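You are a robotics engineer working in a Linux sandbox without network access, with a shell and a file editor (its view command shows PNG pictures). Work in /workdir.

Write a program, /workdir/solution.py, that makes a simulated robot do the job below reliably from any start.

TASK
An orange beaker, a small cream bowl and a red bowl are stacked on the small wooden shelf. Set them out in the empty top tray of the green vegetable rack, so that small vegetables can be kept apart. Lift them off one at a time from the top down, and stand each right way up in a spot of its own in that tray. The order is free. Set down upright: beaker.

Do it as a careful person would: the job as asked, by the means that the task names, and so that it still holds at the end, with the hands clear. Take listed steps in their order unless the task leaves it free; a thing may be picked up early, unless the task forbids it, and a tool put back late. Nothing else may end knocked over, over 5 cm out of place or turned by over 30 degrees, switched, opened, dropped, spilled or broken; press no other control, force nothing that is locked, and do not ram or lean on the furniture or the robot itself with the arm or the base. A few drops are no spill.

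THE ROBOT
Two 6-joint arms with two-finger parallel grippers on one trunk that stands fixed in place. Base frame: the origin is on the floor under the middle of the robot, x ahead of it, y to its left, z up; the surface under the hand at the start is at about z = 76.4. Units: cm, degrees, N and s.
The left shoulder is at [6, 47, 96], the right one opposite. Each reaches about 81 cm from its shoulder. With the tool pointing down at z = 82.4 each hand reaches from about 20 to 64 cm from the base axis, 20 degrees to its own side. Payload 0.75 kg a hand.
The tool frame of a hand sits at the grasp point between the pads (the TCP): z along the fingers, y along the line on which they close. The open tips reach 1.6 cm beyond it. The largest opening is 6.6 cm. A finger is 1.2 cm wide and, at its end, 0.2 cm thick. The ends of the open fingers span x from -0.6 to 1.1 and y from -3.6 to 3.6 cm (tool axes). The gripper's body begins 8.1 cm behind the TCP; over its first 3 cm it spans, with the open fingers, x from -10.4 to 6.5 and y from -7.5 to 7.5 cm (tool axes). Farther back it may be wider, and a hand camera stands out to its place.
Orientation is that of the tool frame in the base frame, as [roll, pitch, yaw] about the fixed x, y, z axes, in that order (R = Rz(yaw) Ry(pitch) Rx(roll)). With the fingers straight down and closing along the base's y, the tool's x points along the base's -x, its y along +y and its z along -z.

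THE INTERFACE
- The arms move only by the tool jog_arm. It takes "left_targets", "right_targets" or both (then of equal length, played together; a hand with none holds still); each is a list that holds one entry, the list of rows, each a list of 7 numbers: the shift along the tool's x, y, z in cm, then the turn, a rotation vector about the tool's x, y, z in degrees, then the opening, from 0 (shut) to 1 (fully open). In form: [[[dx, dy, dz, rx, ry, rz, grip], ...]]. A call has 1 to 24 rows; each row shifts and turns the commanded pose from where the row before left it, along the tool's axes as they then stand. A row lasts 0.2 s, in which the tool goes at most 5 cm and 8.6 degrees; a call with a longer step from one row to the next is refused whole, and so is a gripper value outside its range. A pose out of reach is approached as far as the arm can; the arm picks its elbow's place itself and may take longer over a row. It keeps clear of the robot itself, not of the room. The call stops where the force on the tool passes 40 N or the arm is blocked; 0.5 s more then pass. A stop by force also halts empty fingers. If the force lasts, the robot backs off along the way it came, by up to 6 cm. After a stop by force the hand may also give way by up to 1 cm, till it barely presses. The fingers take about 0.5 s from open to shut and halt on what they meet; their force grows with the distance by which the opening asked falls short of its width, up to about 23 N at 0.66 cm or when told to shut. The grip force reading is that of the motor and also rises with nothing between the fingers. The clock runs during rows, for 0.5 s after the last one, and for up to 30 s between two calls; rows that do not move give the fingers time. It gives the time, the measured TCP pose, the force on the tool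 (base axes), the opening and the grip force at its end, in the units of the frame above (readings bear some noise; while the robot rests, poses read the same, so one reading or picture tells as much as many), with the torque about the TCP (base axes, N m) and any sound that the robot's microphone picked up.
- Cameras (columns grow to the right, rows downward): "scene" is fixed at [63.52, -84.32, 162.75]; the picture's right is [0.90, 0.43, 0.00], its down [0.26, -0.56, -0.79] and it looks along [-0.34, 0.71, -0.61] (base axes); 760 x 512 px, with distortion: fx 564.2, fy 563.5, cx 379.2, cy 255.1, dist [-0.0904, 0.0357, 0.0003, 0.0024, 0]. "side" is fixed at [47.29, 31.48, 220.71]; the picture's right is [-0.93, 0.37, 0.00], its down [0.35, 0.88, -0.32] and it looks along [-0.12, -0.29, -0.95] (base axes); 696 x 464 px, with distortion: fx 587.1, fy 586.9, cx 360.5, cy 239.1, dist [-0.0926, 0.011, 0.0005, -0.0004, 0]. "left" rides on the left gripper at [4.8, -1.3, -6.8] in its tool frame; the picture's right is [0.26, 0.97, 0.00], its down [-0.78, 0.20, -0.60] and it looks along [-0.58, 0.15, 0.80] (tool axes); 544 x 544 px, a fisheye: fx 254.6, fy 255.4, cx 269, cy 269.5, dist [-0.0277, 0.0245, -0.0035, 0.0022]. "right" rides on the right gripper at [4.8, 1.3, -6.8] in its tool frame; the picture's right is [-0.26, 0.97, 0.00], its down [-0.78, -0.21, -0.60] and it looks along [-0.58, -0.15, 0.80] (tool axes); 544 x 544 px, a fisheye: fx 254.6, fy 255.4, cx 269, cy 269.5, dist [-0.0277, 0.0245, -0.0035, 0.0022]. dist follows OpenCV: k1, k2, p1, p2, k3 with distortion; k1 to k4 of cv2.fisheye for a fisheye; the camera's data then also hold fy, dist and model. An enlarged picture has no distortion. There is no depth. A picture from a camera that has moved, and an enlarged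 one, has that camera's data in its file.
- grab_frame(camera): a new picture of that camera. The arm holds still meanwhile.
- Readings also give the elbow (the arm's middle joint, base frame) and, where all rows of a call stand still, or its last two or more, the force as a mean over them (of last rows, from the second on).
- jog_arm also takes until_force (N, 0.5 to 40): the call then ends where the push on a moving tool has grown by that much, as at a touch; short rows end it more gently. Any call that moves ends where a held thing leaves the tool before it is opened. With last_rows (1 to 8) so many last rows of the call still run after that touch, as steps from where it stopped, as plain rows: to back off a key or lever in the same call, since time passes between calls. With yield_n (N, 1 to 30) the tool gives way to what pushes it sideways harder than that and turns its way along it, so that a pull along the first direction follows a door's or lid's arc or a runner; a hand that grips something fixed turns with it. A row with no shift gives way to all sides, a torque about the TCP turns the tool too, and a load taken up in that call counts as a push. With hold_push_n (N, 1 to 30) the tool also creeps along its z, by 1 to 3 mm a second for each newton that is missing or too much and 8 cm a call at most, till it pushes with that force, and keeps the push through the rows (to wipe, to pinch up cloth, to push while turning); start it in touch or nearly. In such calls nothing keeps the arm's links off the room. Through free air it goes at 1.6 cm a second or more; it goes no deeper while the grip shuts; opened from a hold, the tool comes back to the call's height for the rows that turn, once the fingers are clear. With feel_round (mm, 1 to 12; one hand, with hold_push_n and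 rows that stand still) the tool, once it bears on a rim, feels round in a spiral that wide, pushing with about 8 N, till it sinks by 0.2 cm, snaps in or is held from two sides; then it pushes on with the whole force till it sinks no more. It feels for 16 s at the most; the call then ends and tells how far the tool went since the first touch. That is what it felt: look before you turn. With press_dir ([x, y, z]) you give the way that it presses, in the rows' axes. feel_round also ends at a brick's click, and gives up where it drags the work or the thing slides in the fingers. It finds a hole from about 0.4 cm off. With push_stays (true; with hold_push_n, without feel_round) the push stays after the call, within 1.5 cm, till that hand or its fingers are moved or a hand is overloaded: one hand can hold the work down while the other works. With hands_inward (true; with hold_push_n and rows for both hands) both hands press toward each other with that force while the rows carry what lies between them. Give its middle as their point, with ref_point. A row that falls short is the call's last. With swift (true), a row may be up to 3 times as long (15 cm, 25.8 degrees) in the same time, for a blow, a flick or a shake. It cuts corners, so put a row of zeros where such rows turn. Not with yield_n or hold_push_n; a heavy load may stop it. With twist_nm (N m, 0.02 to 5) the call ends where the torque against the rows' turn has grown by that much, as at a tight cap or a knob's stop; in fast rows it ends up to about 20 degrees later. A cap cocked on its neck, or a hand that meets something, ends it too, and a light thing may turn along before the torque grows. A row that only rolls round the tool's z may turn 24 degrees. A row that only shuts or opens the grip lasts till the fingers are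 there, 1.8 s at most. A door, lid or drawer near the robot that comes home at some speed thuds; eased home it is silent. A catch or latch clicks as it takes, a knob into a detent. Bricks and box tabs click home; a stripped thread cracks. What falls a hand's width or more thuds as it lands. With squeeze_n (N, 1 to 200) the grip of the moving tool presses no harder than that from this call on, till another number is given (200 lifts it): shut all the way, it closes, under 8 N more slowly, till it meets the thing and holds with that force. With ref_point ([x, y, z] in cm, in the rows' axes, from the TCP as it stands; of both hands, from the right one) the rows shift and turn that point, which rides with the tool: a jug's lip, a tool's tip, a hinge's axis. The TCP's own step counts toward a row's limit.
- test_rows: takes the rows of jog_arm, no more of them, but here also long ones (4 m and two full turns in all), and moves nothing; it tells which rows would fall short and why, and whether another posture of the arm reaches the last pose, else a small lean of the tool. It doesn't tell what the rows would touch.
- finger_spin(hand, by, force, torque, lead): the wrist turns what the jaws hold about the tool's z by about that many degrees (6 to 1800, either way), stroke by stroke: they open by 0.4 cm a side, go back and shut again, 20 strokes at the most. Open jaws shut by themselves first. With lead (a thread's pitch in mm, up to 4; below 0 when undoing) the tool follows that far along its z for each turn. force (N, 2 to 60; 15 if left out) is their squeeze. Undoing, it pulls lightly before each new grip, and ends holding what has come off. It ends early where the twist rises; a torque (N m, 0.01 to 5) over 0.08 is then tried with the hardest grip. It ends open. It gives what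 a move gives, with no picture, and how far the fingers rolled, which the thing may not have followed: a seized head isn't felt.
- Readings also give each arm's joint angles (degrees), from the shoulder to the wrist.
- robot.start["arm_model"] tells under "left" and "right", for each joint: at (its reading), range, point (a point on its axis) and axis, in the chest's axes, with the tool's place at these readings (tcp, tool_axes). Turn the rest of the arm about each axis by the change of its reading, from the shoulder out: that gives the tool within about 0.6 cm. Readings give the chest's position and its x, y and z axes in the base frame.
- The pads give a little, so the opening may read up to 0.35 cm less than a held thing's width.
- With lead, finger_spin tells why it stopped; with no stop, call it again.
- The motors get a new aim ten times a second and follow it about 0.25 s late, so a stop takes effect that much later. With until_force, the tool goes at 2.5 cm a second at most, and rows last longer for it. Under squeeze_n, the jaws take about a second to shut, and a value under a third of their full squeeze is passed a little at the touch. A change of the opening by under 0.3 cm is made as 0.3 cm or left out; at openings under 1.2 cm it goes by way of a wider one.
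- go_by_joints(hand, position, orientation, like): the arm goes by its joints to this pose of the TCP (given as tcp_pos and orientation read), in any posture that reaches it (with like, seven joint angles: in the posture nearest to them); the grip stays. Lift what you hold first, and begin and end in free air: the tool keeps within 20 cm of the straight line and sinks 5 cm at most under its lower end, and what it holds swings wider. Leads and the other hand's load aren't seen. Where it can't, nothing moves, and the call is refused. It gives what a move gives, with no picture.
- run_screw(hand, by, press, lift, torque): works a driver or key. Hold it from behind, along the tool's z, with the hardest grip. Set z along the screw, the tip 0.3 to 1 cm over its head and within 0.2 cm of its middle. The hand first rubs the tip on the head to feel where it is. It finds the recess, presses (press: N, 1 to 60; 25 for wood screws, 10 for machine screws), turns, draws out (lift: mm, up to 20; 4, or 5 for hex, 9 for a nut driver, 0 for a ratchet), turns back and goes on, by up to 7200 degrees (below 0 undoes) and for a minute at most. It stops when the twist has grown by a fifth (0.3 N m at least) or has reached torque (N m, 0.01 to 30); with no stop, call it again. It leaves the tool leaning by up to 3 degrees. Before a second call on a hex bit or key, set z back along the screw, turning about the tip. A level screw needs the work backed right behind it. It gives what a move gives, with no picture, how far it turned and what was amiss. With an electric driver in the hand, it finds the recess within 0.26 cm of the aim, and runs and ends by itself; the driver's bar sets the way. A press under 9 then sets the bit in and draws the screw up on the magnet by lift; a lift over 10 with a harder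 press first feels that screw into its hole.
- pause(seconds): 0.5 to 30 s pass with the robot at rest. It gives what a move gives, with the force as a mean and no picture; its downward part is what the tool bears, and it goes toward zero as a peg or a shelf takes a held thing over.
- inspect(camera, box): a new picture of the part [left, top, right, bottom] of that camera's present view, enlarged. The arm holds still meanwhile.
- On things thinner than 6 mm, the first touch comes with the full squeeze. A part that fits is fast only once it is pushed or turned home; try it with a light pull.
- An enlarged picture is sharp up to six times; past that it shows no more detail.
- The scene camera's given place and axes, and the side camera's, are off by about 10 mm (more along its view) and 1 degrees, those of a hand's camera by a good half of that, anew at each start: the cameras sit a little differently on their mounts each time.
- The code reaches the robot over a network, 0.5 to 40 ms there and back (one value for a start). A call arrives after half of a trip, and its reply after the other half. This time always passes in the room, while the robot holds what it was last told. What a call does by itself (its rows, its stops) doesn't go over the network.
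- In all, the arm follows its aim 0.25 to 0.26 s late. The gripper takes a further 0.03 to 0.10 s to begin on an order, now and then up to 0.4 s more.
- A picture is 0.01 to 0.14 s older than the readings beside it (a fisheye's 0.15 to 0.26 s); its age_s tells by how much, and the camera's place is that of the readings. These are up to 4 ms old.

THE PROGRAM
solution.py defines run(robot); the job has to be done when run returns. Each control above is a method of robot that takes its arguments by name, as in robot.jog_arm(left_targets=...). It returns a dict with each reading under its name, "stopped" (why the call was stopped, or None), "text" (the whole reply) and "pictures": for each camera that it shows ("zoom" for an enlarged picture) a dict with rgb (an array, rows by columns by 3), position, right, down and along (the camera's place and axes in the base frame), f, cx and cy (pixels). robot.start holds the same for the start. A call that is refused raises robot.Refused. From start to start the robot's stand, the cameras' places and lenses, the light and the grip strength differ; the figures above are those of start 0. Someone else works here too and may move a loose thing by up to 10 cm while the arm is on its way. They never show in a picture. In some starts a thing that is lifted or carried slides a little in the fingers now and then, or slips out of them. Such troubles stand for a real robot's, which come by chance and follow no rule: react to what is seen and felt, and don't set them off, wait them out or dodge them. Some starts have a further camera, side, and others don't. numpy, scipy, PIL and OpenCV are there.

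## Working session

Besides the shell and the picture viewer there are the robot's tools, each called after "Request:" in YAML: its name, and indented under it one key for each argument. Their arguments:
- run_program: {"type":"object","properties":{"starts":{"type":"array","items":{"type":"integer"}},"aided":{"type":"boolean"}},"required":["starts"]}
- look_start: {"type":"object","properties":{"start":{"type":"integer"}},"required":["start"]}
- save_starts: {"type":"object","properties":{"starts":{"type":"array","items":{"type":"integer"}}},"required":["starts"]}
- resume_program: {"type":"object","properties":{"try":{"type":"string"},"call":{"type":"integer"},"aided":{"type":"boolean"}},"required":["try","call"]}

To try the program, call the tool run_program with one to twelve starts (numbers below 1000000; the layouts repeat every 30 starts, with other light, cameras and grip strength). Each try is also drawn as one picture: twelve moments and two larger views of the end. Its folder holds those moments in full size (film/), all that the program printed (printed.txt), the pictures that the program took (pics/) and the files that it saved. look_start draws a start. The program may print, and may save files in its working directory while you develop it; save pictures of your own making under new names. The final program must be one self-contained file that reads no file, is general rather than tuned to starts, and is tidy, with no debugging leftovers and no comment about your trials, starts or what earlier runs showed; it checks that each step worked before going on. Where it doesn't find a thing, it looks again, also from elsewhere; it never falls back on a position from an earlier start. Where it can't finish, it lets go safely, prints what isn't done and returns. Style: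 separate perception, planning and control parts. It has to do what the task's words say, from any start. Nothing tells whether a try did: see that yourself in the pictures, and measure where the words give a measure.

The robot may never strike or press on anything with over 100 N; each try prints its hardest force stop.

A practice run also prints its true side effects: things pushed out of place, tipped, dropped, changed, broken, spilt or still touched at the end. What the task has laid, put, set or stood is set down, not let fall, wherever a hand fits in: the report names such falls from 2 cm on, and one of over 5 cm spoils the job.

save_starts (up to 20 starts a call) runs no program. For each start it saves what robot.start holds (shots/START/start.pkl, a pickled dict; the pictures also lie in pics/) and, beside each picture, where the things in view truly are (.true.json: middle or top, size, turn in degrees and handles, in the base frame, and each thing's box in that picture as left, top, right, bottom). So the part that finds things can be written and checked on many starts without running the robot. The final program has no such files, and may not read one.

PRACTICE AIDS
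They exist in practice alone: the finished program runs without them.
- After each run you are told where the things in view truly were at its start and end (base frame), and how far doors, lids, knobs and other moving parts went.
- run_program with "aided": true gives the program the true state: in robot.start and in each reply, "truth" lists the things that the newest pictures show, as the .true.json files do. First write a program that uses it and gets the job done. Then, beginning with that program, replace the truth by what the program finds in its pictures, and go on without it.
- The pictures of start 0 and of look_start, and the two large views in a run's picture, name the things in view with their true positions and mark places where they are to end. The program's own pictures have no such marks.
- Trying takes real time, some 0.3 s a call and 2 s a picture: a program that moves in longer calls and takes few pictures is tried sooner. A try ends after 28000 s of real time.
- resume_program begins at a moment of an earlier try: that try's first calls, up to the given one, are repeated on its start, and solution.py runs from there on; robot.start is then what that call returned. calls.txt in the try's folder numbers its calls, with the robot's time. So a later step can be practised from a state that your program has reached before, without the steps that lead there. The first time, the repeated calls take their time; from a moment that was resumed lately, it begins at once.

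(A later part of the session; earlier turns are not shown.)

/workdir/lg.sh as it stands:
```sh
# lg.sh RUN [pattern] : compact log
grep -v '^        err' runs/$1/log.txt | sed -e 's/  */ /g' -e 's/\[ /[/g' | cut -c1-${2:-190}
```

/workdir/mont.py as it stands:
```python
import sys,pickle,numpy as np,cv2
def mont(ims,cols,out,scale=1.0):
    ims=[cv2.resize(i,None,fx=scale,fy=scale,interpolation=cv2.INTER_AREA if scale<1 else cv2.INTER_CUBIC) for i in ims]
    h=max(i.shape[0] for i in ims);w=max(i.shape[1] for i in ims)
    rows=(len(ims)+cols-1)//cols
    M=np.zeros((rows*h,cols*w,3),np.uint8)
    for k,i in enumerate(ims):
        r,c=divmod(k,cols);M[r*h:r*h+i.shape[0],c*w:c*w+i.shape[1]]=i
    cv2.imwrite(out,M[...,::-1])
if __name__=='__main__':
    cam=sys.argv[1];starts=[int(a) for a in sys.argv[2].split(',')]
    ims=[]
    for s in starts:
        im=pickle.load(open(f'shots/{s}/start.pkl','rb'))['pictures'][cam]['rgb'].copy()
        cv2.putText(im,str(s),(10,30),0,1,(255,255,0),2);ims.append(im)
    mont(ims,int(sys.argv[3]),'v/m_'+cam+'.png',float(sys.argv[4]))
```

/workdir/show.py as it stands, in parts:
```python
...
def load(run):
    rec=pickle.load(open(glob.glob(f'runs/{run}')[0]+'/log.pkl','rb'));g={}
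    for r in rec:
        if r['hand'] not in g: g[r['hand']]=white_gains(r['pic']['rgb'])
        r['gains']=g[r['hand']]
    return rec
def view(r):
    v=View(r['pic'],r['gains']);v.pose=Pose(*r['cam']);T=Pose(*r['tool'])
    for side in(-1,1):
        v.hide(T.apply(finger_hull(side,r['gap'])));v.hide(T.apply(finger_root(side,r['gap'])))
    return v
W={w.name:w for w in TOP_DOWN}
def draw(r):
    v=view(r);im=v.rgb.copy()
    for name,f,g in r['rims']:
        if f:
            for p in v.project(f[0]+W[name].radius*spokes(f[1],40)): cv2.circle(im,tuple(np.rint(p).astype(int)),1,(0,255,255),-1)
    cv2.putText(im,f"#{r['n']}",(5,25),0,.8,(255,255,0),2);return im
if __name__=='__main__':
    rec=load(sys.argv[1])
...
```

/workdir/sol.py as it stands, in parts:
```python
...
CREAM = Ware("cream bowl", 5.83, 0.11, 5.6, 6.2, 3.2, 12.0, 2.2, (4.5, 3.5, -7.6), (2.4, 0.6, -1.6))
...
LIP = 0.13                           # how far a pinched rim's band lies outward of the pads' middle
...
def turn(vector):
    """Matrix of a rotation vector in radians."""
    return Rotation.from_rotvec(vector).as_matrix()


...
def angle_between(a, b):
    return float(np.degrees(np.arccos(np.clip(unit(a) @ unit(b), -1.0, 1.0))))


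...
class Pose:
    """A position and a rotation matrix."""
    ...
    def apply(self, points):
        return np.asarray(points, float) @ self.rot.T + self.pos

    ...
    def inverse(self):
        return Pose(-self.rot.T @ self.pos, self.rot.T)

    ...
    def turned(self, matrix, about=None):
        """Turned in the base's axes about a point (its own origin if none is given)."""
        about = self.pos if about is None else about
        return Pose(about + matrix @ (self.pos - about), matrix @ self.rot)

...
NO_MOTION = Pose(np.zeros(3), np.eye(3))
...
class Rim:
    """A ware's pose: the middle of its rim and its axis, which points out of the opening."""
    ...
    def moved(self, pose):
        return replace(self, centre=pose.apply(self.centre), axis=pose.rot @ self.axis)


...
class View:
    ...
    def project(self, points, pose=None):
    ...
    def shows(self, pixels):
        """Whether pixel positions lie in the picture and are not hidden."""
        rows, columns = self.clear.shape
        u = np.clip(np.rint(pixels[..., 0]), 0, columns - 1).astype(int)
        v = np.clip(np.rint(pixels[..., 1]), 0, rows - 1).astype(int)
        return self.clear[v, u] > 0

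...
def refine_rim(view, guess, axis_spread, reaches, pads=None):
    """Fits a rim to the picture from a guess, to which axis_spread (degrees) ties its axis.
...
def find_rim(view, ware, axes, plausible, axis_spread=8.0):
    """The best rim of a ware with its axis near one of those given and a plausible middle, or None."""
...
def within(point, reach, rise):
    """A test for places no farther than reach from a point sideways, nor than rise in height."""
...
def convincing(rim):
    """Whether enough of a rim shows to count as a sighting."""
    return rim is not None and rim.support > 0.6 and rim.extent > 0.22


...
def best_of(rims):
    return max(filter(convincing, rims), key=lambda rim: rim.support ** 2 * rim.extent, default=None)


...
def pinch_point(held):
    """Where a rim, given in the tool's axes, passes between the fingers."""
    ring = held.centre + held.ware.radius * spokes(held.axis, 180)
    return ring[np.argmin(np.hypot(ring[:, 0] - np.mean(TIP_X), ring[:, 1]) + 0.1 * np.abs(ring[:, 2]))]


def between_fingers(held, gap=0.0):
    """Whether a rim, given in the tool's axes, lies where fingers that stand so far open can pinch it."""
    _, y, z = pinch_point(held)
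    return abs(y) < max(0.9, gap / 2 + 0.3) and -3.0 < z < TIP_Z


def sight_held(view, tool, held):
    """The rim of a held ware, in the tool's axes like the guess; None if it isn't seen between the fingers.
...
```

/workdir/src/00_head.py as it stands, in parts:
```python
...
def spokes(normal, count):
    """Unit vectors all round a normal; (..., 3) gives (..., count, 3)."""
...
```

Request:
run_program:
  starts: [72,73,74,75]
  aided: true

```text
start 72: the program ran to its end; ended at 385 s after 310 calls; force stops 0; side effects: none; picture: runs/031_start72/film.png
truly, at the start (base frame, cm): beaker middle [39.0, 13.0, 92.9], turned -90.0 degrees; top vegetable tray top [42.0, -31.0, 76.4], turned -90.0 degrees; enamel bowl middle [39.0, 13.0, 90.0], turned -90.0 degrees; enamel bowl middle [39.0, 13.0, 89.5], turned -90.0 degrees; rechargeable lantern middle [42.0, 36.0, 111.8], turned -90.0 degrees; battery charge switch middle [31.8, 51.0, 93.0], turned to -0.0 degrees (shut 0.0, open 50.0); backup power switch middle [31.8, 57.0, 93.0], turned to -0.0 degrees (shut 0.0, open 50.0); meter key clear middle [53.6, 29.5, 125.4], slid to -0.0 (shut 0.0, open 0.3); meter key seven middle [53.6, 29.5, 129.1], slid to -0.0 (shut 0.0, open 0.3); laundry breaker middle [51.2, 52.2, 139.5], turned to 50.0 degrees (shut 0.0, open 50.0); meter key zero middle [53.6, 26.0, 125.4], slid to -0.0 (shut 0.0, open 0.3); lights breaker middle [51.2, 57.5, 139.5], turned to 50.0 degrees (shut 0.0, open 50.0); meter key four middle [53.6, 29.5, 132.8], slid to -0.0 (shut 0.0, open 0.3); geyser thermostat middle [53.9, 70.0, 108.5], turned to 70.0 degrees (shut 0.0, open 140.0); meter key eight middle [53.6, 26.0, 129.1], slid to -0.0 (shut 0.0, open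 0.3); meter key enter middle [53.6, 22.5, 125.4], slid to -0.0 (shut 0.0, open 0.3)
truly, at the end (base frame, cm): beaker middle [42.0, -50.8, 81.4], turned 152.0 degrees; top vegetable tray top [42.0, -31.0, 76.4], turned -90.0 degrees; enamel bowl middle [42.1, -35.0, 79.2], turned 150.0 degrees; enamel bowl middle [41.9, -15.6, 79.4], turned -129.0 degrees; rechargeable lantern middle [42.0, 36.0, 111.8], turned -90.0 degrees; meter key zero middle [53.6, 26.0, 125.4], slid to -0.0 (shut 0.0, open 0.3); meter key clear middle [53.6, 29.5, 125.4], slid to -0.0 (shut 0.0, open 0.3); meter key enter middle [53.6, 22.5, 125.4], slid to -0.0 (shut 0.0, open 0.3); meter key eight middle [53.6, 26.0, 129.1], slid to -0.0 (shut 0.0, open 0.3); meter key seven middle [53.6, 29.5, 129.1], slid to -0.0 (shut 0.0, open 0.3); meter key nine middle [53.6, 22.5, 129.1], slid to -0.0 (shut 0.0, open 0.3); meter key five middle [53.6, 26.0, 132.8], slid to -0.0 (shut 0.0, open 0.3); meter key four middle [53.6, 29.5, 132.8], slid to -0.0 (shut 0.0, open 0.3); meter key six middle [53.6, 22.5, 132.8], slid to -0.0 (shut 0.0, open 0.3); meter key two middle [53.6, 26.0, 136.5], slid to -0.0 (shut 0.0, open 0.3); meter key one middle [53.6, 29.5, 136.5], slid to -0.0 (shut 0.0, open 0.3)
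truly, parts that move: battery charge switch turns from 0 (shut) to 50 (open) degrees: -0 at the start, -0 to -0 on the way, -0 at the end; backup power switch turns from 0 (shut) to 50 (open) degrees: -0 at the start, -0 to -0 on the way, -0 at the end; meter key clear slides from 0 (shut) to 3 (open) mm: -0 at the start, -0 to -0 on the way, -0 at the end; meter key seven slides from 0 (shut) to 3 (open) mm: -0 at the start, -0 to -0 on the way, -0 at the end; laundry breaker turns from 0 (shut) to 50 (open) degrees: 50 at the start, 50 to 50 on the way, 50 at the end; meter key zero slides from 0 (shut) to 3 (open) mm: -0 at the start, -0 to -0 on the way, -0 at the end; lights breaker turns from 0 (shut) to 50 (open) degrees: 50 at the start, 50 to 50 on the way, 50 at the end; meter key four slides from 0 (shut) to 3 (open) mm: -0 at the start, -0 to -0 on the way, -0 at the end
Trouble: the beaker slid too far in the fingers to be carried, and was put back
Trouble: there is no free spot in reach for the beaker
Trouble: there is no free spot in reach for the beaker
Moved: the beaker is no longer where its grip was planned
Trouble: the cream bowl slid too far in the fingers to be carried, and was put back
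Trouble: the red bowl slid too far in the fingers to be carried, and was put back
Done.

start 73: the program ran to its end; ended at 359 s after 319 calls; force stops 0; side effects: none; picture: runs/031_start73/film.png
truly, at the start (base frame, cm): beaker middle [39.0, 23.0, 92.9], turned -90.0 degrees; top vegetable tray top [42.0, -21.0, 76.4], turned -90.0 degrees; enamel bowl middle [39.0, 23.0, 90.0], turned -90.0 degrees; enamel bowl middle [39.0, 23.0, 89.5], turned -90.0 degrees; kitchen light switch middle [57.8, 20.0, 130.0], turned to 50.0 degrees (shut 0.0, open 50.0); meter key enter middle [53.6, 32.5, 125.4], slid to -0.0 (shut 0.0, open 0.3); meter key nine middle [53.6, 32.5, 129.1], slid to -0.0 (shut 0.0, open 0.3); orange lantern button middle [37.6, 46.0, 104.9], slid to -0.0 (shut 0.0, open 0.3); green lantern button middle [50.1, 30.5, 89.5], slid to -0.0 (shut 0.0, open 0.3); rechargeable lantern middle [42.0, 46.0, 111.8], turned -90.0 degrees; meter key zero middle [53.6, 36.0, 125.4], slid to -0.0 (shut 0.0, open 0.3); rechargeable lantern middle [54.5, 30.5, 96.4], turned -90.0 degrees; meter key six middle [53.6, 32.5, 132.8], slid to -0.0 (shut 0.0, open 0.3); meter key eight middle [53.6, 36.0, 129.1], slid to -0.0 (shut 0.0, open 0.3); meter key clear middle [53.6, 39.5, 125.4], slid to -0.0 (shut 0.0, open 0.3); meter key three middle [53.6, 32.5, 136.5], slid to -0.0 (shut 0.0, open 0.3)
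truly, at the end (base frame, cm): beaker middle [42.6, -39.1, 81.4], turned -154.0 degrees; top vegetable tray top [42.0, -21.0, 76.4], turned -90.0 degrees; enamel bowl middle [42.0, -24.0, 79.2], turned -179.0 degrees; enamel bowl middle [43.7, -6.8, 79.4], turned -131.0 degrees; orange lantern button middle [37.6, 46.0, 104.9], slid to -0.0 (shut 0.0, open 0.3); rechargeable lantern middle [42.0, 46.0, 111.8], turned -90.0 degrees; meter key enter middle [53.6, 32.5, 125.4], slid to -0.0 (shut 0.0, open 0.3); meter key zero middle [53.6, 36.0, 125.4], slid to -0.0 (shut 0.0, open 0.3); meter key nine middle [53.6, 32.5, 129.1], slid to -0.0 (shut 0.0, open 0.3); meter key clear middle [53.6, 39.5, 125.4], slid to -0.0 (shut 0.0, open 0.3); meter key eight middle [53.6, 36.0, 129.1], slid to -0.0 (shut 0.0, open 0.3); meter key six middle [53.6, 32.5, 132.8], slid to -0.0 (shut 0.0, open 0.3); meter key seven middle [53.6, 39.5, 129.1], slid to -0.0 (shut 0.0, open 0.3); meter key five middle [53.6, 36.0, 132.8], slid to -0.0 (shut 0.0, open 0.3); green lantern button middle [50.1, 30.5, 89.5], slid to -0.0 (shut 0.0, open 0.3); meter key four middle [53.6, 39.5, 132.8], slid to -0.0 (shut 0.0, open 0.3)
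truly, parts that move: kitchen light switch turns from 0 (shut) to 50 (open) degrees: 50 at the start, 50 to 50 on the way, 50 at the end; meter key enter slides from 0 (shut) to 3 (open) mm: -0 at the start, -0 to -0 on the way, -0 at the end; meter key nine slides from 0 (shut) to 3 (open) mm: -0 at the start, -0 to -0 on the way, -0 at the end; orange lantern button slides from 0 (shut) to 3 (open) mm: -0 at the start, -0 to -0 on the way, -0 at the end; green lantern button slides from 0 (shut) to 3 (open) mm: -0 at the start, -0 to -0 on the way, -0 at the end; meter key zero slides from 0 (shut) to 3 (open) mm: -0 at the start, -0 to -0 on the way, -0 at the end; meter key six slides from 0 (shut) to 3 (open) mm: -0 at the start, -0 to -0 on the way, -0 at the end; meter key eight slides from 0 (shut) to 3 (open) mm: -0 at the start, -0 to -0 on the way, -0 at the end
Trouble: the beaker slid too far in the fingers to be carried, and was put back
Moved: the beaker is no longer where its grip was planned
Trouble: the cream bowl slid too far in the fingers to be carried, and was put back
Trouble: the red bowl slid too far in the fingers to be carried, and was put back
Done.

start 74: the program ran to its end; ended at 361 s after 338 calls; force stops 0; side effects: none; picture: runs/031_start74/film.png
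truly, at the start (base frame, cm): beaker middle [39.0, 18.0, 92.9], turned -90.0 degrees; top vegetable tray top [42.0, -26.0, 76.4], turned -90.0 degrees; enamel bowl middle [39.0, 18.0, 90.0], turned -90.0 degrees; enamel bowl middle [39.0, 18.0, 89.5], turned -90.0 degrees; orange lantern button middle [37.6, 41.0, 104.9], slid to -0.0 (shut 0.0, open 0.3); rechargeable lantern middle [42.0, 41.0, 111.8], turned -90.0 degrees; kitchen light switch middle [57.8, 15.0, 130.0], turned to 50.0 degrees (shut 0.0, open 50.0); green lantern button middle [50.1, 25.5, 89.5], slid to -0.0 (shut 0.0, open 0.3); rechargeable lantern middle [54.5, 25.5, 96.4], turned -90.0 degrees; galley light switch middle [57.8, 15.0, 142.0], turned to 50.0 degrees (shut 0.0, open 50.0)
truly, at the end (base frame, cm): beaker middle [42.3, -45.7, 81.4], turned -155.0 degrees; top vegetable tray top [42.0, -26.0, 76.4], turned -90.0 degrees; enamel bowl middle [43.1, -29.4, 79.2], turned -159.0 degrees; enamel bowl middle [41.5, -13.2, 79.4], turned 168.0 degrees; orange lantern button middle [37.6, 41.0, 104.9], slid to -0.0 (shut 0.0, open 0.3); rechargeable lantern middle [42.0, 41.0, 111.8], turned -90.0 degrees; green lantern button middle [50.1, 25.5, 89.5], slid to -0.0 (shut 0.0, open 0.3); rechargeable lantern middle [54.5, 25.5, 96.4], turned -90.0 degrees
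truly, parts that move: orange lantern button slides from 0 (shut) to 3 (open) mm: -0 at the start, -0 to -0 on the way, -0 at the end; kitchen light switch turns from 0 (shut) to 50 (open) degrees: 50 at the start, 50 to 50 on the way, 50 at the end; green lantern button slides from 0 (shut) to 3 (open) mm: -0 at the start, -0 to -0 on the way, -0 at the end; galley light switch turns from 0 (shut) to 50 (open) degrees: 50 at the start, 50 to 50 on the way, 50 at the end; battery charge switch turns from 0 (shut) to 50 (open) degrees: -0 at the start, -0 to -0 on the way, -0 at the end
Trouble: the beaker slid too far in the fingers to be carried, and was put back
Moved: the beaker is no longer where its grip was planned
Trouble: the cream bowl slid too far in the fingers to be carried, and was put back
Trouble: the red bowl slid too far in the fingers to be carried, and was put back
Done.

start 75: the program ran to its end; ended at 341 s after 291 calls; force stops 0; side effects: none; picture: runs/031_start75/film.png
truly, at the start (base frame, cm): beaker middle [39.0, 13.0, 92.9], turned -90.0 degrees; top vegetable tray top [42.0, -31.0, 76.4], turned -90.0 degrees; enamel bowl middle [39.0, 13.0, 90.0], turned -90.0 degrees; enamel bowl middle [39.0, 13.0, 89.5], turned -90.0 degrees; orange lantern button middle [37.6, 36.0, 104.9], slid to -0.0 (shut 0.0, open 0.3); rechargeable lantern middle [42.0, 36.0, 111.8], turned -90.0 degrees; battery charge switch middle [31.8, 51.0, 93.0], turned to -0.0 degrees (shut 0.0, open 50.0); backup power switch middle [31.8, 57.0, 93.0], turned to -0.0 degrees (shut 0.0, open 50.0); meter key clear middle [53.6, 29.5, 125.4], slid to -0.0 (shut 0.0, open 0.3); meter key seven middle [53.6, 29.5, 129.1], slid to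 -0.0 (shut 0.0, open 0.3); meter key zero middle [53.6, 26.0, 125.4], slid to -0.0 (shut 0.0, open 0.3); meter key four middle [53.6, 29.5, 132.8], slid to -0.0 (shut 0.0, open 0.3); meter key eight middle [53.6, 26.0, 129.1], slid to -0.0 (shut 0.0, open 0.3); meter key enter middle [53.6, 22.5, 125.4], slid to -0.0 (shut 0.0, open 0.3); meter key five middle [53.6, 26.0, 132.8], slid to -0.0 (shut 0.0, open 0.3); meter key one middle [53.6, 29.5, 136.5], slid to -0.0 (shut 0.0, open 0.3)
truly, at the end (base frame, cm): beaker middle [42.4, -50.9, 81.4], turned 162.0 degrees; top vegetable tray top [42.0, -31.0, 76.4], turned -90.0 degrees; enamel bowl middle [42.4, -34.8, 79.2], turned 175.0 degrees; enamel bowl middle [42.5, -16.4, 79.4], turned -132.0 degrees; orange lantern button middle [37.6, 36.0, 104.9], slid to -0.0 (shut 0.0, open 0.3); rechargeable lantern middle [42.0, 36.0, 111.8], turned -90.0 degrees; meter key zero middle [53.6, 26.0, 125.4], slid to -0.0 (shut 0.0, open 0.3); meter key clear middle [53.6, 29.5, 125.4], slid to -0.0 (shut 0.0, open 0.3); meter key enter middle [53.6, 22.5, 125.4], slid to -0.0 (shut 0.0, open 0.3); meter key eight middle [53.6, 26.0, 129.1], slid to -0.0 (shut 0.0, open 0.3); meter key seven middle [53.6, 29.5, 129.1], slid to -0.0 (shut 0.0, open 0.3); meter key nine middle [53.6, 22.5, 129.1], slid to -0.0 (shut 0.0, open 0.3); meter key five middle [53.6, 26.0, 132.8], slid to -0.0 (shut 0.0, open 0.3); meter key four middle [53.6, 29.5, 132.8], slid to -0.0 (shut 0.0, open 0.3); meter key six middle [53.6, 22.5, 132.8], slid to -0.0 (shut 0.0, open 0.3); meter key two middle [53.6, 26.0, 136.5], slid to -0.0 (shut 0.0, open 0.3)
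truly, parts that move: orange lantern button slides from 0 (shut) to 3 (open) mm: -0 at the start, -0 to -0 on the way, -0 at the end; battery charge switch turns from 0 (shut) to 50 (open) degrees: -0 at the start, -0 to -0 on the way, -0 at the end; backup power switch turns from 0 (shut) to 50 (open) degrees: -0 at the start, -0 to -0 on the way, -0 at the end; meter key clear slides from 0 (shut) to 3 (open) mm: -0 at the start, -0 to -0 on the way, -0 at the end; meter key seven slides from 0 (shut) to 3 (open) mm: -0 at the start, -0 to -0 on the way, -0 at the end; meter key zero slides from 0 (shut) to 3 (open) mm: -0 at the start, -0 to -0 on the way, -0 at the end; meter key four slides from 0 (shut) to 3 (open) mm: -0 at the start, -0 to -0 on the way, -0 at the end; meter key eight slides from 0 (shut) to 3 (open) mm: -0 at the start, -0 to -0 on the way, -0 at the end
Trouble: the beaker slid too far in the fingers to be carried, and was put back
Trouble: the cream bowl slid too far in the fingers to be carried, and was put back
Trouble: the red bowl slid too far in the fingers to be carried, and was put back
Done.
```

```bash
cd /workdir && sh lg.sh 031_start72 175 | grep -v "rows 1 p" | awk '/^PLAN/{c++} c>=1 && c<=3' | grep -v "grab_frame" | grep -v "NONE" | cut -c1-165 | head -90
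```

```text
PLAN beaker Grip(hand='left', azimuth=150, lean=20)
 #7 t15 left rows 24 p [35.87 13.55 104.29] gap 2.2 gf 0.1 F [13.8 -19.3 6. ] 
 #8 t16 left rows 3 p [35.89 13.87 103.83] gap 2.2 gf 0.0 F [13.9 -18.4 6. ] 
 RIM beaker [39.37 13.02 98.29] tilt 3.1 sup 0.88 ext 0.68 pinch [0.52 -0.15 6.16] [0.3 0.03 -0.95] true [39. 13. 92.9] tilt 0
 #10 t18 left rows 5 p [35.78 14.46 100.87] gap 2.2 gf 0.0 F [11.7 -17.6 4.2] 
 RIM beaker [39.22 12.98 98.39] tilt 3.9 sup 0.85 ext 0.62 pinch [0.43 0.04 2.84] [0.31 0.11 -0.94] true [39. 13. 92.9] tilt 0
 #12 t19 left rows 5 p [35.85 14.36 99.48] gap 2.2 gf 0.0 F [1.3 -2. 6.2] 
 #13 t21 left rows 6 p [35.92 14.33 97.07] gap 2.2 gf 0.0 F [-0.2 -2.6 5.4] 
 RIM beaker [39.14 12.92 98.28] tilt 5.0 sup 0.85 ext 0.53 pinch [0.5 0.06 -1.08] [0.29 0.13 -0.95] true [39. 13. 92.9] tilt 0
 #15 t22 left rows 3 p [35.94 14.35 97.04] gap 0.43 gf 32.9 F [2.5 -4.6 8.5] 
 RIM beaker [39.05 13.05 98.2 ] tilt 3.2 sup 0.82 ext 0.35 pinch [0.39 -0.12 -0.93] [0.33 0.08 -0.94] true [38.8 13.1 93. ] tilt 2
 #17 t26 left rows 11 p [35.96 14.25 103.77] gap 0.43 gf 33.4 F [1.2 -1.2 -9.2] 
 RIM beaker [38.95 13.01 105.28] tilt 2.6 sup 0.82 ext 0.34 pinch [0.39 -0.21 -1.32] [0.39 0.08 -0.92] true [38.9 13. 99.7] tilt 2
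FAKE SLIDE beaker
 #19 t29 left rows 2 p [36.15 14.32 103.69] gap 0.43 gf 32.5 F [-10.8 15.8 -7.7] 
 RIM beaker [39.24 12.98 104.8 ] tilt 3.6 sup 0.82 ext 0.34 pinch [0.47 -0.15 -1.15] [0.34 0.13 -0.93] true [39. 13.2 99.5] tilt 1
 #21 t34 left rows 6 p [36.18 14.13 100.04] gap 0.43 gf 32.6 F [9.1 -18.2 3. ] 
 RIM beaker [39.24 12.85 101.33] tilt 1.8 sup 0.74 ext 0.31 pinch [0.46 -0.13 -1.07] [0.35 0.1 -0.93] true [39.1 12.7 96. ] tilt 3
 RIM beaker [39.37 13.18 98.25] tilt 4.5 sup 0.76 ext 0.33 pinch [0.39 -0.11 -0.9 ] [0.32 0.08 -0.94] true [39.2 12.9 93.1] tilt 5
 #41 t48 left rows 3 p [36.27 14.44 97.01] gap 2.23 gf 0.1 F [1.8 -1.6 1.4] 
 RIM beaker [39.53 12.59 98.24] tilt 4.9 sup 0.81 ext 0.45 pinch [0.47 0.37 -1.14] [0.25 0.18 -0.95] true [39.4 12.6 92.9] tilt 0
 #43 t51 left rows 9 p [36.71 14.4 102.5 ] gap 2.23 gf 0.0 F [0.8 -0.6 -8.4] 
 RIM beaker [39.69 12.64 98.29] tilt 3.3 sup 0.93 ext 0.72 pinch [0.54 -0.14 4.65] [0.27 0.15 -0.95] true [39.4 12.6 92.9] tilt 0
PRINT Trouble: the beaker slid too far in the fingers to be carried, and was put back
 #45 t55 left rows 19 p [17.04 26.05 115.83] gap 6.61 gf 0.1 F [5.3 -9. 9.5] 
 TRAY [41.23 -31.84 76.52] 89.6 [-2.47 -0.78 0. ] 106.4
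 #47 t60 left rows 18 p [37.04 15.83 110.49] gap 6.61 gf 0.1 F [0.7 -1.7 7.3] 
 RIM beaker [39.68 13. 97.8 ] tilt 1.7 sup 1.00 ext 1.00 pinch [2.76 -0.19 12.35] [-0.25 0.03 -0.97] true [39.4 12.6 92.9] tilt 0
 RIM cream bowl [39.49 13.53 92.62] tilt 1.7 sup 0.79 ext 0.54 pinch [-4.41 0.7 19.68] [-0.26 0.03 -0.96] true [39.1 13. 90. ] tilt 0
 RIM red bowl [39.45 13.64 92.57] tilt 1.3 sup 0.91 ext 0.71 pinch [-5.65 0.91 20.09] [-0.26 0.05 -0.96] true [39. 13. 89.5] tilt 0
PLAN beaker Grip(hand='left', azimuth=150, lean=20)
 #49 t66 left rows 17 p [36.62 14.29 103.16] gap 2.18 gf 0.0 F [4.3 -4.6 5.5] 
 RIM beaker [39.75 12.68 98.29] tilt 3.8 sup 0.93 ext 0.69 pinch [0.26 0.19 5.3 ] [0.29 0.04 -0.96] true [39.4 12.6 92.9] tilt 0
 #51 t67 left rows 4 p [36.07 14.13 101.34] gap 2.18 gf 0.1 F [10.9 -18.7 3.8] 
 RIM beaker [39.68 12.62 98.4 ] tilt 3.9 sup 0.85 ext 0.62 pinch [0.37 0.16 3.33] [0.32 0.11 -0.94] true [39.4 12.6 92.9] tilt 0
 #53 t68 left rows 2 p [35.96 13.99 101.27] gap 2.18 gf 0.0 F [5.1 -8.7 0.3] 
 #54 t69 left rows 2 p [36.05 13.73 101.25] gap 2.18 gf 0.0 F [7. -12. 1.4] 
 #55 t71 left rows 6 p [36.37 13.77 99.61] gap 2.18 gf 0.1 F [0.9 -3.6 5.9] 
 #56 t72 left rows 2 p [36.32 13.83 99.47] gap 2.18 gf 0.0 F [-2.8 5.1 0. ] 
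 #57 t73 left rows 2 p [36.31 13.84 99.45] gap 2.18 gf 0.0 F [1. -0.6 2.5] 
 #58 t74 left rows 6 p [36.43 13.79 97.41] gap 2.18 gf 0.1 F [0.9 -3. 6. ] 
 RIM beaker [39.57 12.56 98.29] tilt 4.5 sup 0.85 ext 0.56 pinch [0.4 -0.13 -0.83] [0.28 0.14 -0.95] true [39.4 12.6 92.9] tilt 0
 #61 t77 left rows 3 p [36.46 13.94 97. ] gap 0.43 gf 32.7 F [-0.8 -0.2 6.1] 
 RIM beaker [39.55 12.61 98.2 ] tilt 3.5 sup 0.82 ext 0.34 pinch [0.38 -0.11 -0.97] [0.32 0.09 -0.94] true [39.3 12.7 93. ] tilt 2
 #63 t80 left rows 12 p [36.5 13.78 104.12] gap 0.41 gf 33.3 F [0.2 -1.4 -9.2] 
 RIM beaker [39.63 12.43 105.1 ] tilt 9.3 sup 0.84 ext 0.34 pinch [0.45 -0.13 -0.61] [0.22 0.06 -0.97] true [39.5 12.5 100.1] tilt 2
 TRAY [41.24 -31.92 76.53] 89.6 [-2.56 -0.81 0. ] 105.6
PUT []
PRINT Trouble: there is no free spot in reach for the beaker
 RIM beaker [39.75 12.51 104.76] tilt 17.3 sup 0.71 ext 0.30 pinch [0.43 -0.13 0.37] [0.14 -0.07 -0.99] true [39.5 12.5 100.2] tilt 2
 #67 t85 right rows 3 p [40.23 -31.99 109.47] gap 6.61 gf 0.0 F [-14.1 -6. -11.1] 
 TRAY [41.37 -31.59 76.49] 89.4 [-2.3 -0.66 0. ] 104.0
PUT []
PRINT Trouble: there is no free spot in reach for the beaker
 RIM beaker [39.65 12.47 105.41] tilt 6.8 sup 0.74 ext 0.31 pinch [0.41 -0.12 -0.74] [0.26 0.07 -0.96] true [39.5 12.5 100.3] tilt 2
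 TRAY [41.36 -31.5 76.48] 89.4 [-2.2 -0.65 0. ] 104.0
PUT (array([34.09, -10.42, 86.48]), 0.1)
 #71 t91 left rows 24 p [36.23 -3.31 98.03] gap 0.41 gf 33.2 F [-12.1 22.8 -5.7] 
 #72 t92 left rows 5 p [36.17 -6.92 94.34] gap 0.41 gf 33.1 F [-12.8 24.2 -5. ] 
 RIM beaker [34.28 -9.66 95.44] tilt 5.1 sup 0.98 ext 0.40 pinch [0.39 -0.12 -1.14] [0.33 0.1 -0.94] true [33.6 -9.1 90.7] tilt 5
 TRAY [42.11 -31.22 76.34] 89.5 [-1.38 1.6 0. ] 33.6
 #74 t95 left rows 9 p [36.63 -7.49 87.35] gap 0.41 gf 33.1 F [14. -28.2 -3.2] 
 RIM beaker [34.7 -10.1 88.53] tilt 0.4 sup 0.98 ext 0.40 pinch [0.38 -0.13 -1.12] [0.32 0.1 -0.94] true [34.3 -10. 83.8] tilt 3
 RIM beaker [34.98 -10.2 86.64] tilt 2.4 sup 0.98 ext 0.40 pinch [0.39 -0.13 -1.13] [0.33 0.1 -0.94] true [34.7 -10.4 81.9] tilt 5
 #94 t109 left rows 3 p [36.99 -7.59 85.33] gap 2.21 gf 0.1 F [1.2 -2.1 0.5] 
 RIM beaker [34.78 -10.79 86.27] tilt 4.3 sup 0.98 ext 0.54 pinch [0.55 0.47 -0.97] [0.35 0.18 -0.92] true [34.6 -10.8 81.4] tilt 0
 #96 t112 left rows 9 p [37.03 -7.87 90.51] gap 2.21 gf 0.0 F [1.2 0.2 -8. ] 
 RIM beaker [34.93 -10.88 86.24] tilt 3.5 sup 1.00 ext 0.74 pinch [0.45 0.04 4.61] [0.36 0.17 -0.92] true [34.6 -10.8 81.4] tilt 0
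 #98 t118 left rows 24 p [21.36 18.36 110.4 ] gap 6.61 gf 0.1 F [6. -13.1 5.6] 
 #99 t120 left rows 8 p [16.8 26.24 115.98] gap 6.61 gf 0.0 F [5.1 -10.5 8.5] 
 TRAY [41.26 -31.26 76.48] 89.2 [-1.91 -0.56 0. ] 102.4
 RIM beaker [34.3 -10.84 86.14] tilt 0.5 sup 1.00 ext 0.57 pinch [7.45 17.85 22.64] [-0.12 0. -0.99] true [34.6 -10.8 81.4] tilt 0
 #101 t124 left rows 17 p [36.77 15.51 111.13] gap 6.61 gf 0.0 F [1. -1.8 7. ] 
 RIM cream bowl [39.57 13.55 92.64] tilt 1.9 sup 1.00 ext 1.00 pinch [-4.18 -0.8 20.2 ] [-0.26 0.04 -0.96] true [39.1 13. 90. ] tilt 0
 RIM red bowl [39.51 13.65 92.69] tilt 1.3 sup 1.00 ext 1.00 pinch [-5.48 -0.79 20.44] [-0.26 0.04 -0.97] true [39. 13. 89.5] tilt 0
PLAN beaker Grip(hand='right', azimuth=240, lean=0)
 #103 t129 left rows 18 p [17.12 26.32 115.54] gap 6.61 gf 0.0 F [6.1 -9.1 10.3] 
 #104 t135 right rows 24 p [33.27 -15.76 94.1 ] gap 2.2 gf 0.0 F [-1.5 -3.2 4.4] 
 #105 t136 right rows 4 p [32.36 -13.69 92.28] gap 2.2 gf 0.1 F [-5.6 -6.3 0.8] 
 RIM beaker [39.94 -10.86 86.68] tilt 2.4 sup 0.96 ext 0.96 pinch [3.01 -3.13 5.71] [0.05 -0.08 -1. ] true [43.2 -10.5 81.4] tilt 0
PRINT Moved: the beaker is no longer where its grip was planned
 #107 t142 right rows 24 p [39.4 -29.2 107.46] gap 6.61 gf 0.1 F [-1.8 -0.4 -8.7] 
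 #108 t143 right rows 4 p [40.3 -31.15 109.35] gap 6.61 gf 0.0 F [-1.8 -1. -9.9] 
 TRAY [41.31 -31.62 76.53] 89.3 [-2.27 -0.64 0. ] 99.2
 RIM beaker [42.94 -10.91 86.01] tilt 1.5 sup 1.00 ext 1.00 pinch [-0.09 16.49 23.59] [-0.13 0.03 -0.99] true [43.2 -10.5 81.4] tilt 0
 #110 t148 left rows 17 p [36.81 15.48 110.6 ] gap 6.61 gf 0.0 F [0.6 -2.8 7.3] 
 RIM cream bowl [39.53 13.53 92.65] tilt 2.2 sup 1.00 ext 1.00 pinch [-4.19 -0.94 19.68] [-0.27 0.03 -0.96] true [39.1 13. 90. ] tilt 0
 RIM red bowl [39.47 13.63 92.66] tilt 1.4 sup 1.00 ext 1.00 pinch [-5.48 -0.99 19.94] [-0.25 0.04 -0.97] true [39. 13. 89.5] tilt 0
```

```bash
cd /workdir && python3 show.py 031_start72 62,64,66,69, 0.72
```

```text
(no output)
```

View /workdir/v/a.png

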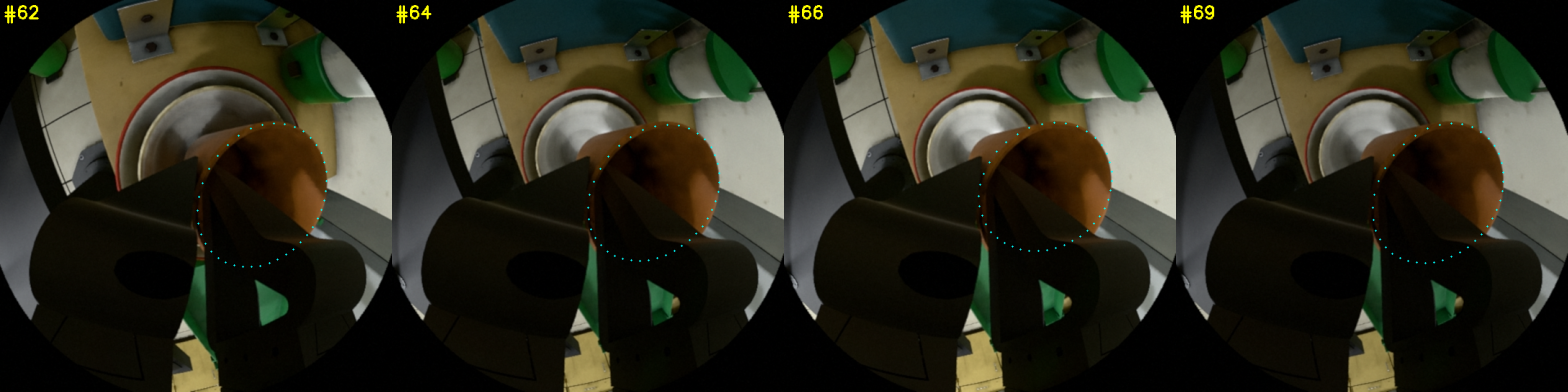

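```bash
cd /workdir && cat > t37.py <<'E'
from show import *
rec=load(sys.argv[1]);ims=[]
for r in rec:
    if r['n'] in map(int,sys.argv[2].split(',')):
        v=view(r);im=(255*(v.rgb/255.)**0.55).astype(np.uint8);x0,y0,s=240,140,2.2
        im=cv2.resize(im[y0:y0+240,x0:x0+240],None,fx=s,fy=s,interpolation=cv2.INTER_CUBIC)
        for name,f,g in r['rims'][:1]:
            if f:
                P=v.project(f[0]+W[name].radius*spokes(f[1],60))
                for p,sh in zip(P,v.shows(P)): cv2.circle(im,tuple(np.rint((p-[x0,y0]+.5)*s-.5).astype(int)),1,(0,255,255) if sh else (0,0,255),-1)
        ims.append(im)
mont(ims,3,'v/a.png',1)
E
python3 t37.py 031_start72 62,64,66
```

```text
(no output)
```

View /workdir/v/a.png

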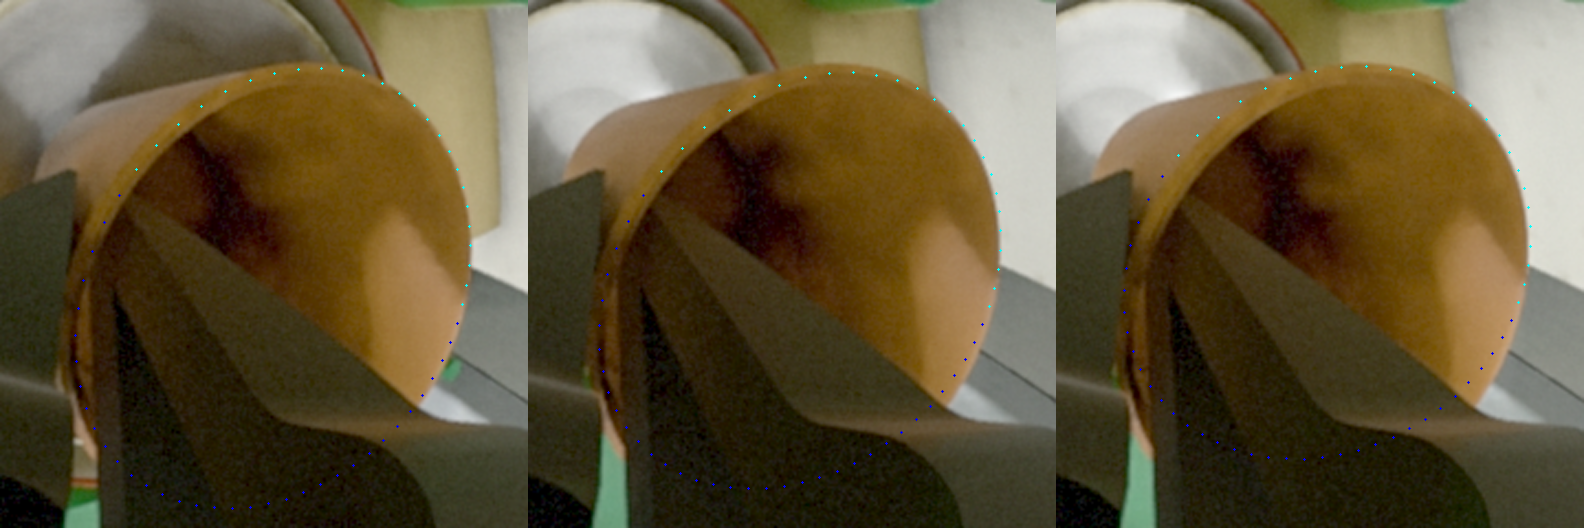

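```bash
cd /workdir && cat > t38.py <<'E'
# held-fit benchmark: chains of held sightings from logs
from show import *
import sol
from multiprocessing import Pool
import time
def chains(run):
    out=[];cur=[]
    for r in load(run):
        if r['gap']<0.8 and r['rims'] and r['rims'][0][2] is not None:
            cur.append(r)
        elif r['gap']>=0.8 and cur and r['hand']==cur[0]['hand']: out.append(cur);cur=[]
    return out
def v1(view,tool,held,thr=0.8,near=True):
    def fitted(guess,reaches=(10,6,3,2),spread=12.0):
        pinch = pinch_point(guess)
        offset = np.array([0.0, -LIP * np.sign(guess.centre[1]) - pinch[1], 0.0])
        guess = replace(guess, centre=guess.centre + offset).moved(tool)
        pads = Pose(tool.apply(pinch + offset), tool.rot)
        return refine_rim(view, guess, spread, reaches, pads).moved(tool.inverse())
    def swung(x, y, z):
        return held.moved(NO_MOTION.turned(turn(np.radians([x, y, z])), pinch_point(held)))
    rims=[fitted(held)]+([fitted(held,(4,3,2,2),4.0)] if near else [])
    if max(r.support for r in rims) < 0.85:
        found = find_rim(view, held.ware, [tool.rot @ held.axis], within(tool.apply(held.centre), 4.0, 4.0), 12.0)
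        rims += [fitted(found.moved(tool.inverse()))] if found else []
    if not any(rim.support > thr and convincing(rim) and between_fingers(rim) for rim in rims):
        rims += [fitted(swung(*angles)) for angles in product((-8, 0, 8), range(-24, 25, 8), range(-16, 17, 8))]
    return best_of(rim for rim in rims if between_fingers(rim))
V={'v0':sight_held,'near':lambda *a:v1(*a,thr=0.7),'near85':lambda *a:v1(*a,thr=0.85),'only85':lambda *a:v1(*a,thr=0.85,near=False)}
def one(run):
    res=[]
    for ch in chains(run):
        name,_,g=ch[0]['rims'][0];views=[view(r) for r in ch]
        row={}
        for k,f in V.items():
            held=Rim(W[name],*g).moved(Pose(*ch[0]['tool']).inverse());seq=[]
            for r,v in zip(ch,views):
                s=f(v,Pose(*r['tool']),held);held=s or held
                seq.append((held.axis,pinch_point(held)[2],s.support if s else 0,held.moved(Pose(*r['tool'])).tilt,r['n']))
            row[k]=seq
        res.append((run,name,row))
    return res
if __name__=='__main__':
    runs=[f.split('/')[1] for f in sorted(glob.glob('runs/02[01268]*/log.pkl')+glob.glob('runs/03*/log.pkl'))]
    R=sum(Pool(4).map(one,runs,1),[]);pickle.dump(R,open('t38.pkl','wb'))
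    for name in W:
        for k in V:
            j=np.array([angle_between(a[0],b[0]) for r in R if r[1]==name for a,b in zip(r[2][k],r[2][k][1:])]);s=np.array([a[2] for r in R if r[1]==name for a in r[2][k]])
            print(name,k,len(j),'jitter',np.round(np.percentile(j,[50,90,97,99,100]),1),'sup',np.round(np.percentile(s,[0,1,5,25]),2))
E
time OMP_NUM_THREADS=1 python3 t38.py
```

```text
beaker v0 290 jitter [ 0.8  3.8  5.   6.3 10.8] sup [0.   0.73 0.78 0.88]
beaker near 290 jitter [ 0.8  3.7  5.2  6.5 10.1] sup [0.   0.72 0.78 0.88]
beaker near85 290 jitter [ 0.8  3.8  5.3  6.5 11.8] sup [0.   0.76 0.81 0.9 ]
beaker only85 290 jitter [ 0.8  3.8  5.2  6.  11.8] sup [0.   0.76 0.82 0.89]
cream bowl v0 268 jitter [ 0.9  4.4  6.2 10.5 12.1] sup [0.   0.   0.82 0.96]
cream bowl near 268 jitter [ 0.9  4.3  6.2 10.5 12.1] sup [0.   0.   0.88 0.97]
cream bowl near85 268 jitter [ 0.9  4.2  5.5 10.5 12.1] sup [0.   0.   0.9  0.97]
cream bowl only85 268 jitter [ 0.9  4.2  5.6 10.5 12.1] sup [0.   0.   0.9  0.97]
red bowl v0 167 jitter [ 0.6  6.5  7.4 10.3 18.2] sup [0.   0.82 0.88 0.95]
red bowl near 167 jitter [ 0.6  6.5  7.4 10.1 18.2] sup [0.   0.82 0.88 0.95]
red bowl near85 167 jitter [ 0.6  6.3  7.4 10.2 18.2] sup [0.   0.87 0.89 0.96]
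red bowl only85 167 jitter [ 0.6  6.3  7.4 10.4 18.2] sup [0.   0.87 0.88 0.95]
real	9m9.053s
user	16m45.384s
sys	0m14.630s
```

```bash
cd /workdir && cat > t39.py <<'E'
from show import *
R=pickle.load(open('t38.pkl','rb'))
for run,name,row in R:
    bad=any(max(angle_between(a[0],b[0]) for a,b in zip(s,s[1:]))>9 or min(a[2] for a in s)<0.5 for s in row.values() if len(s)>1)
    if bad:
        print(run,name,[a[4] for a in row['v0']])
        for k in ('v0','near85'): print('   ',k,' '.join(f'{a[3]:.0f}/{a[1]:.1f}/{a[2]:.2f}' for a in row[k]))
E
python3 t39.py
```

```text
020_start42 cream bowl [101, 103, 106, 108, 122]
    v0 7/-0.5/0.98 4/-1.1/1.00 1/-1.0/0.98 0/-1.0/1.00 1/-1.0/1.00
    near85 7/-0.5/0.98 4/-1.1/1.00 1/-1.0/0.98 0/-1.0/1.00 1/-1.0/1.00
021_start46 cream bowl [94, 96, 99, 101, 116]
    v0 3/-0.2/1.00 3/-0.2/0.00 8/1.3/0.97 0/1.3/0.99 6/1.4/0.98
    near85 3/-0.2/1.00 3/-0.2/0.00 8/1.3/0.97 0/1.3/0.99 6/1.4/0.98
021_start48 cream bowl [102, 104, 107, 109, 123]
    v0 9/-0.4/0.97 4/-1.2/1.00 5/-0.9/0.93 1/-1.0/1.00 3/-0.9/1.00
    near85 9/-0.4/0.97 4/-1.2/1.00 5/-0.9/0.93 1/-1.0/1.00 3/-0.9/1.00
022_start49 red bowl [176, 182]
    v0 1/-0.4/0.98 1/-0.4/0.00
    near85 1/-0.4/1.00 1/-0.4/0.00
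022_start50 beaker [16, 22]
    v0 3/-1.1/0.87 3/-1.1/0.00
    near85 3/-1.1/0.87 3/-1.1/0.00
022_start50 beaker [40, 42, 45, 47, 61]
    v0 3/-0.9/0.88 3/-0.9/0.98 5/-1.0/0.83 1/-1.0/0.74 0/-1.1/0.79
    near85 3/-1.0/0.91 3/-0.9/0.98 9/-1.3/0.79 1/-1.0/0.81 1/-1.1/0.84
022_start51 cream bowl [95, 101]
    v0 4/-0.7/0.72 4/-0.7/0.00
    near85 3/-0.5/1.00 3/-0.5/0.00
022_start52 beaker [15, 21]
    v0 2/-1.1/0.90 19/-1.1/0.00
    near85 2/-1.1/0.90 19/-1.1/0.00
026_start60 cream bowl [103, 109]
    v0 9/0.1/0.97 13/0.1/0.00
    near85 9/0.1/0.97 13/0.1/0.00
026_start61 cream bowl [84, 90]
    v0 5/-0.9/0.70 29/-0.9/0.00
    near85 1/-0.8/1.00 26/-0.8/0.00
026_start63 cream bowl [94, 100]
    v0 7/-0.0/0.98 23/-0.0/0.00
    near85 7/-0.0/0.98 23/-0.0/0.00
030_start66 beaker [19, 21, 25, 27, 34]
    v0 5/-0.9/0.92 10/-1.2/0.78 6/-1.0/0.90 0/-1.0/0.88 1/-1.0/0.91
    near85 5/-0.9/0.92 11/-1.2/0.85 6/-1.0/0.90 0/-1.0/0.91 1/-1.0/0.91
030_start69 cream bowl [92, 94, 97, 99, 113]
    v0 7/-0.2/0.92 4/-1.0/0.88 0/-0.9/0.99 1/-0.9/0.97 1/-1.0/0.96
    near85 7/-0.2/0.92 4/-1.0/0.88 0/-0.9/0.99 1/-0.9/0.97 1/-1.0/0.96
031_start72 cream bowl [158, 160, 162, 164, 178]
    v0 8/-0.0/0.90 5/-0.7/0.92 1/-0.7/0.89 0/-0.8/0.89 0/-0.7/0.97
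    near85 8/-0.0/0.90 5/-0.7/0.92 1/-0.7/0.89 0/-0.7/0.95 0/-0.8/0.97
031_start75 cream bowl [136, 138, 140, 142, 155]
    v0 11/-0.6/0.98 4/-1.3/1.00 0/-1.3/1.00 3/-1.2/0.98 4/-1.1/1.00
    near85 11/-0.6/0.98 4/-1.3/1.00 0/-1.3/1.00 3/-1.3/1.00 4/-1.1/1.00
031_start75 red bowl [219, 221, 223, 225, 227, 243]
    v0 7/-0.4/1.00 12/-1.1/0.81 2/-0.3/1.00 0/-0.3/1.00 0/-0.3/1.00 3/-0.1/1.00
    near85 7/-0.4/1.00 12/-1.1/1.00 3/-0.2/1.00 0/-0.3/1.00 0/-0.3/1.00 3/-0.1/1.00
```

```bash
cd /workdir && cat > t40.py <<'E'
from show import *
R=pickle.load(open('t38.pkl','rb'))
for run,name,row in R:
    if run=='031_start72' and name=='beaker':
        print([a[4] for a in row['v0']])
        for k in row: print('   ',k,' '.join(f'{a[3]:.0f}/{a[1]:.1f}/{a[2]:.2f}' for a in row[k]))
rec={r['n']:r for r in load('021_start46')}
h=rec[99];f=h['rims'][0][1];held=Rim(CREAM,f[0],f[1]).moved(Pose(*h['tool']).inverse())
r=rec[96];v=view(r);T=Pose(*r['tool'])
s=sight_held(v,T,held);print('from later fit',s and (s.support,s.extent,pinch_point(s)))
r['rims']=[('cream bowl',(held.moved(T).centre,held.moved(T).axis),None)]
mont([draw(rec[94]),draw(r),v.rgb],3,'v/a.png',0.95)
E
python3 t40.py
```

```text
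[16, 18, 20, 22, 40]
    v0 3/-1.0/0.80 3/-1.3/0.80 7/-2.5/0.91 1/-1.3/0.78 5/-0.9/0.76
    near 3/-1.0/0.80 3/-1.3/0.80 7/-2.5/0.91 1/-1.3/0.78 5/-0.9/0.76
    near85 3/-1.0/0.88 2/-1.3/0.78 3/-1.2/0.82 5/-1.5/0.79 4/-0.9/0.80
    only85 3/-1.0/0.88 2/-1.3/0.78 3/-1.2/0.82 5/-1.5/0.79 4/-0.9/0.80
[62, 64, 66, 69, 73, 75, 93]
    v0 3/-1.0/0.82 9/-0.6/0.82 5/-1.5/0.90 7/-0.8/0.86 5/-1.1/0.98 0/-1.1/0.98 2/-1.1/0.98
    near 3/-1.0/0.82 9/-0.6/0.82 6/-0.8/0.78 9/-0.7/0.84 5/-1.1/0.98 0/-1.2/0.98 2/-1.1/0.98
    near85 6/-0.9/0.88 9/-0.6/0.80 5/-1.5/0.86 8/-1.1/0.77 5/-1.1/0.98 0/-1.2/0.98 2/-1.1/1.00
    only85 6/-0.9/0.88 9/-0.6/0.80 5/-1.5/0.86 8/-1.1/0.77 5/-1.1/0.96 0/-1.1/0.98 2/-1.1/0.98
[122, 124, 126, 128, 140]
    v0 2/-1.0/0.96 2/-1.0/0.98 5/-0.8/1.00 1/-0.8/0.92 1/-0.7/0.96
    near 2/-1.0/0.96 2/-1.0/0.98 5/-0.8/1.00 1/-0.8/0.96 1/-0.7/0.98
    near85 2/-1.0/0.96 2/-1.0/0.98 5/-0.8/1.00 1/-0.8/0.96 1/-0.7/0.98
    only85 2/-1.0/0.96 2/-1.0/0.98 5/-0.8/1.00 1/-0.8/0.92 1/-0.7/0.96
from later fit (0.6190476190476191, 0.325, array([ 0.46729195, -0.10646572, -1.78278523]))
```

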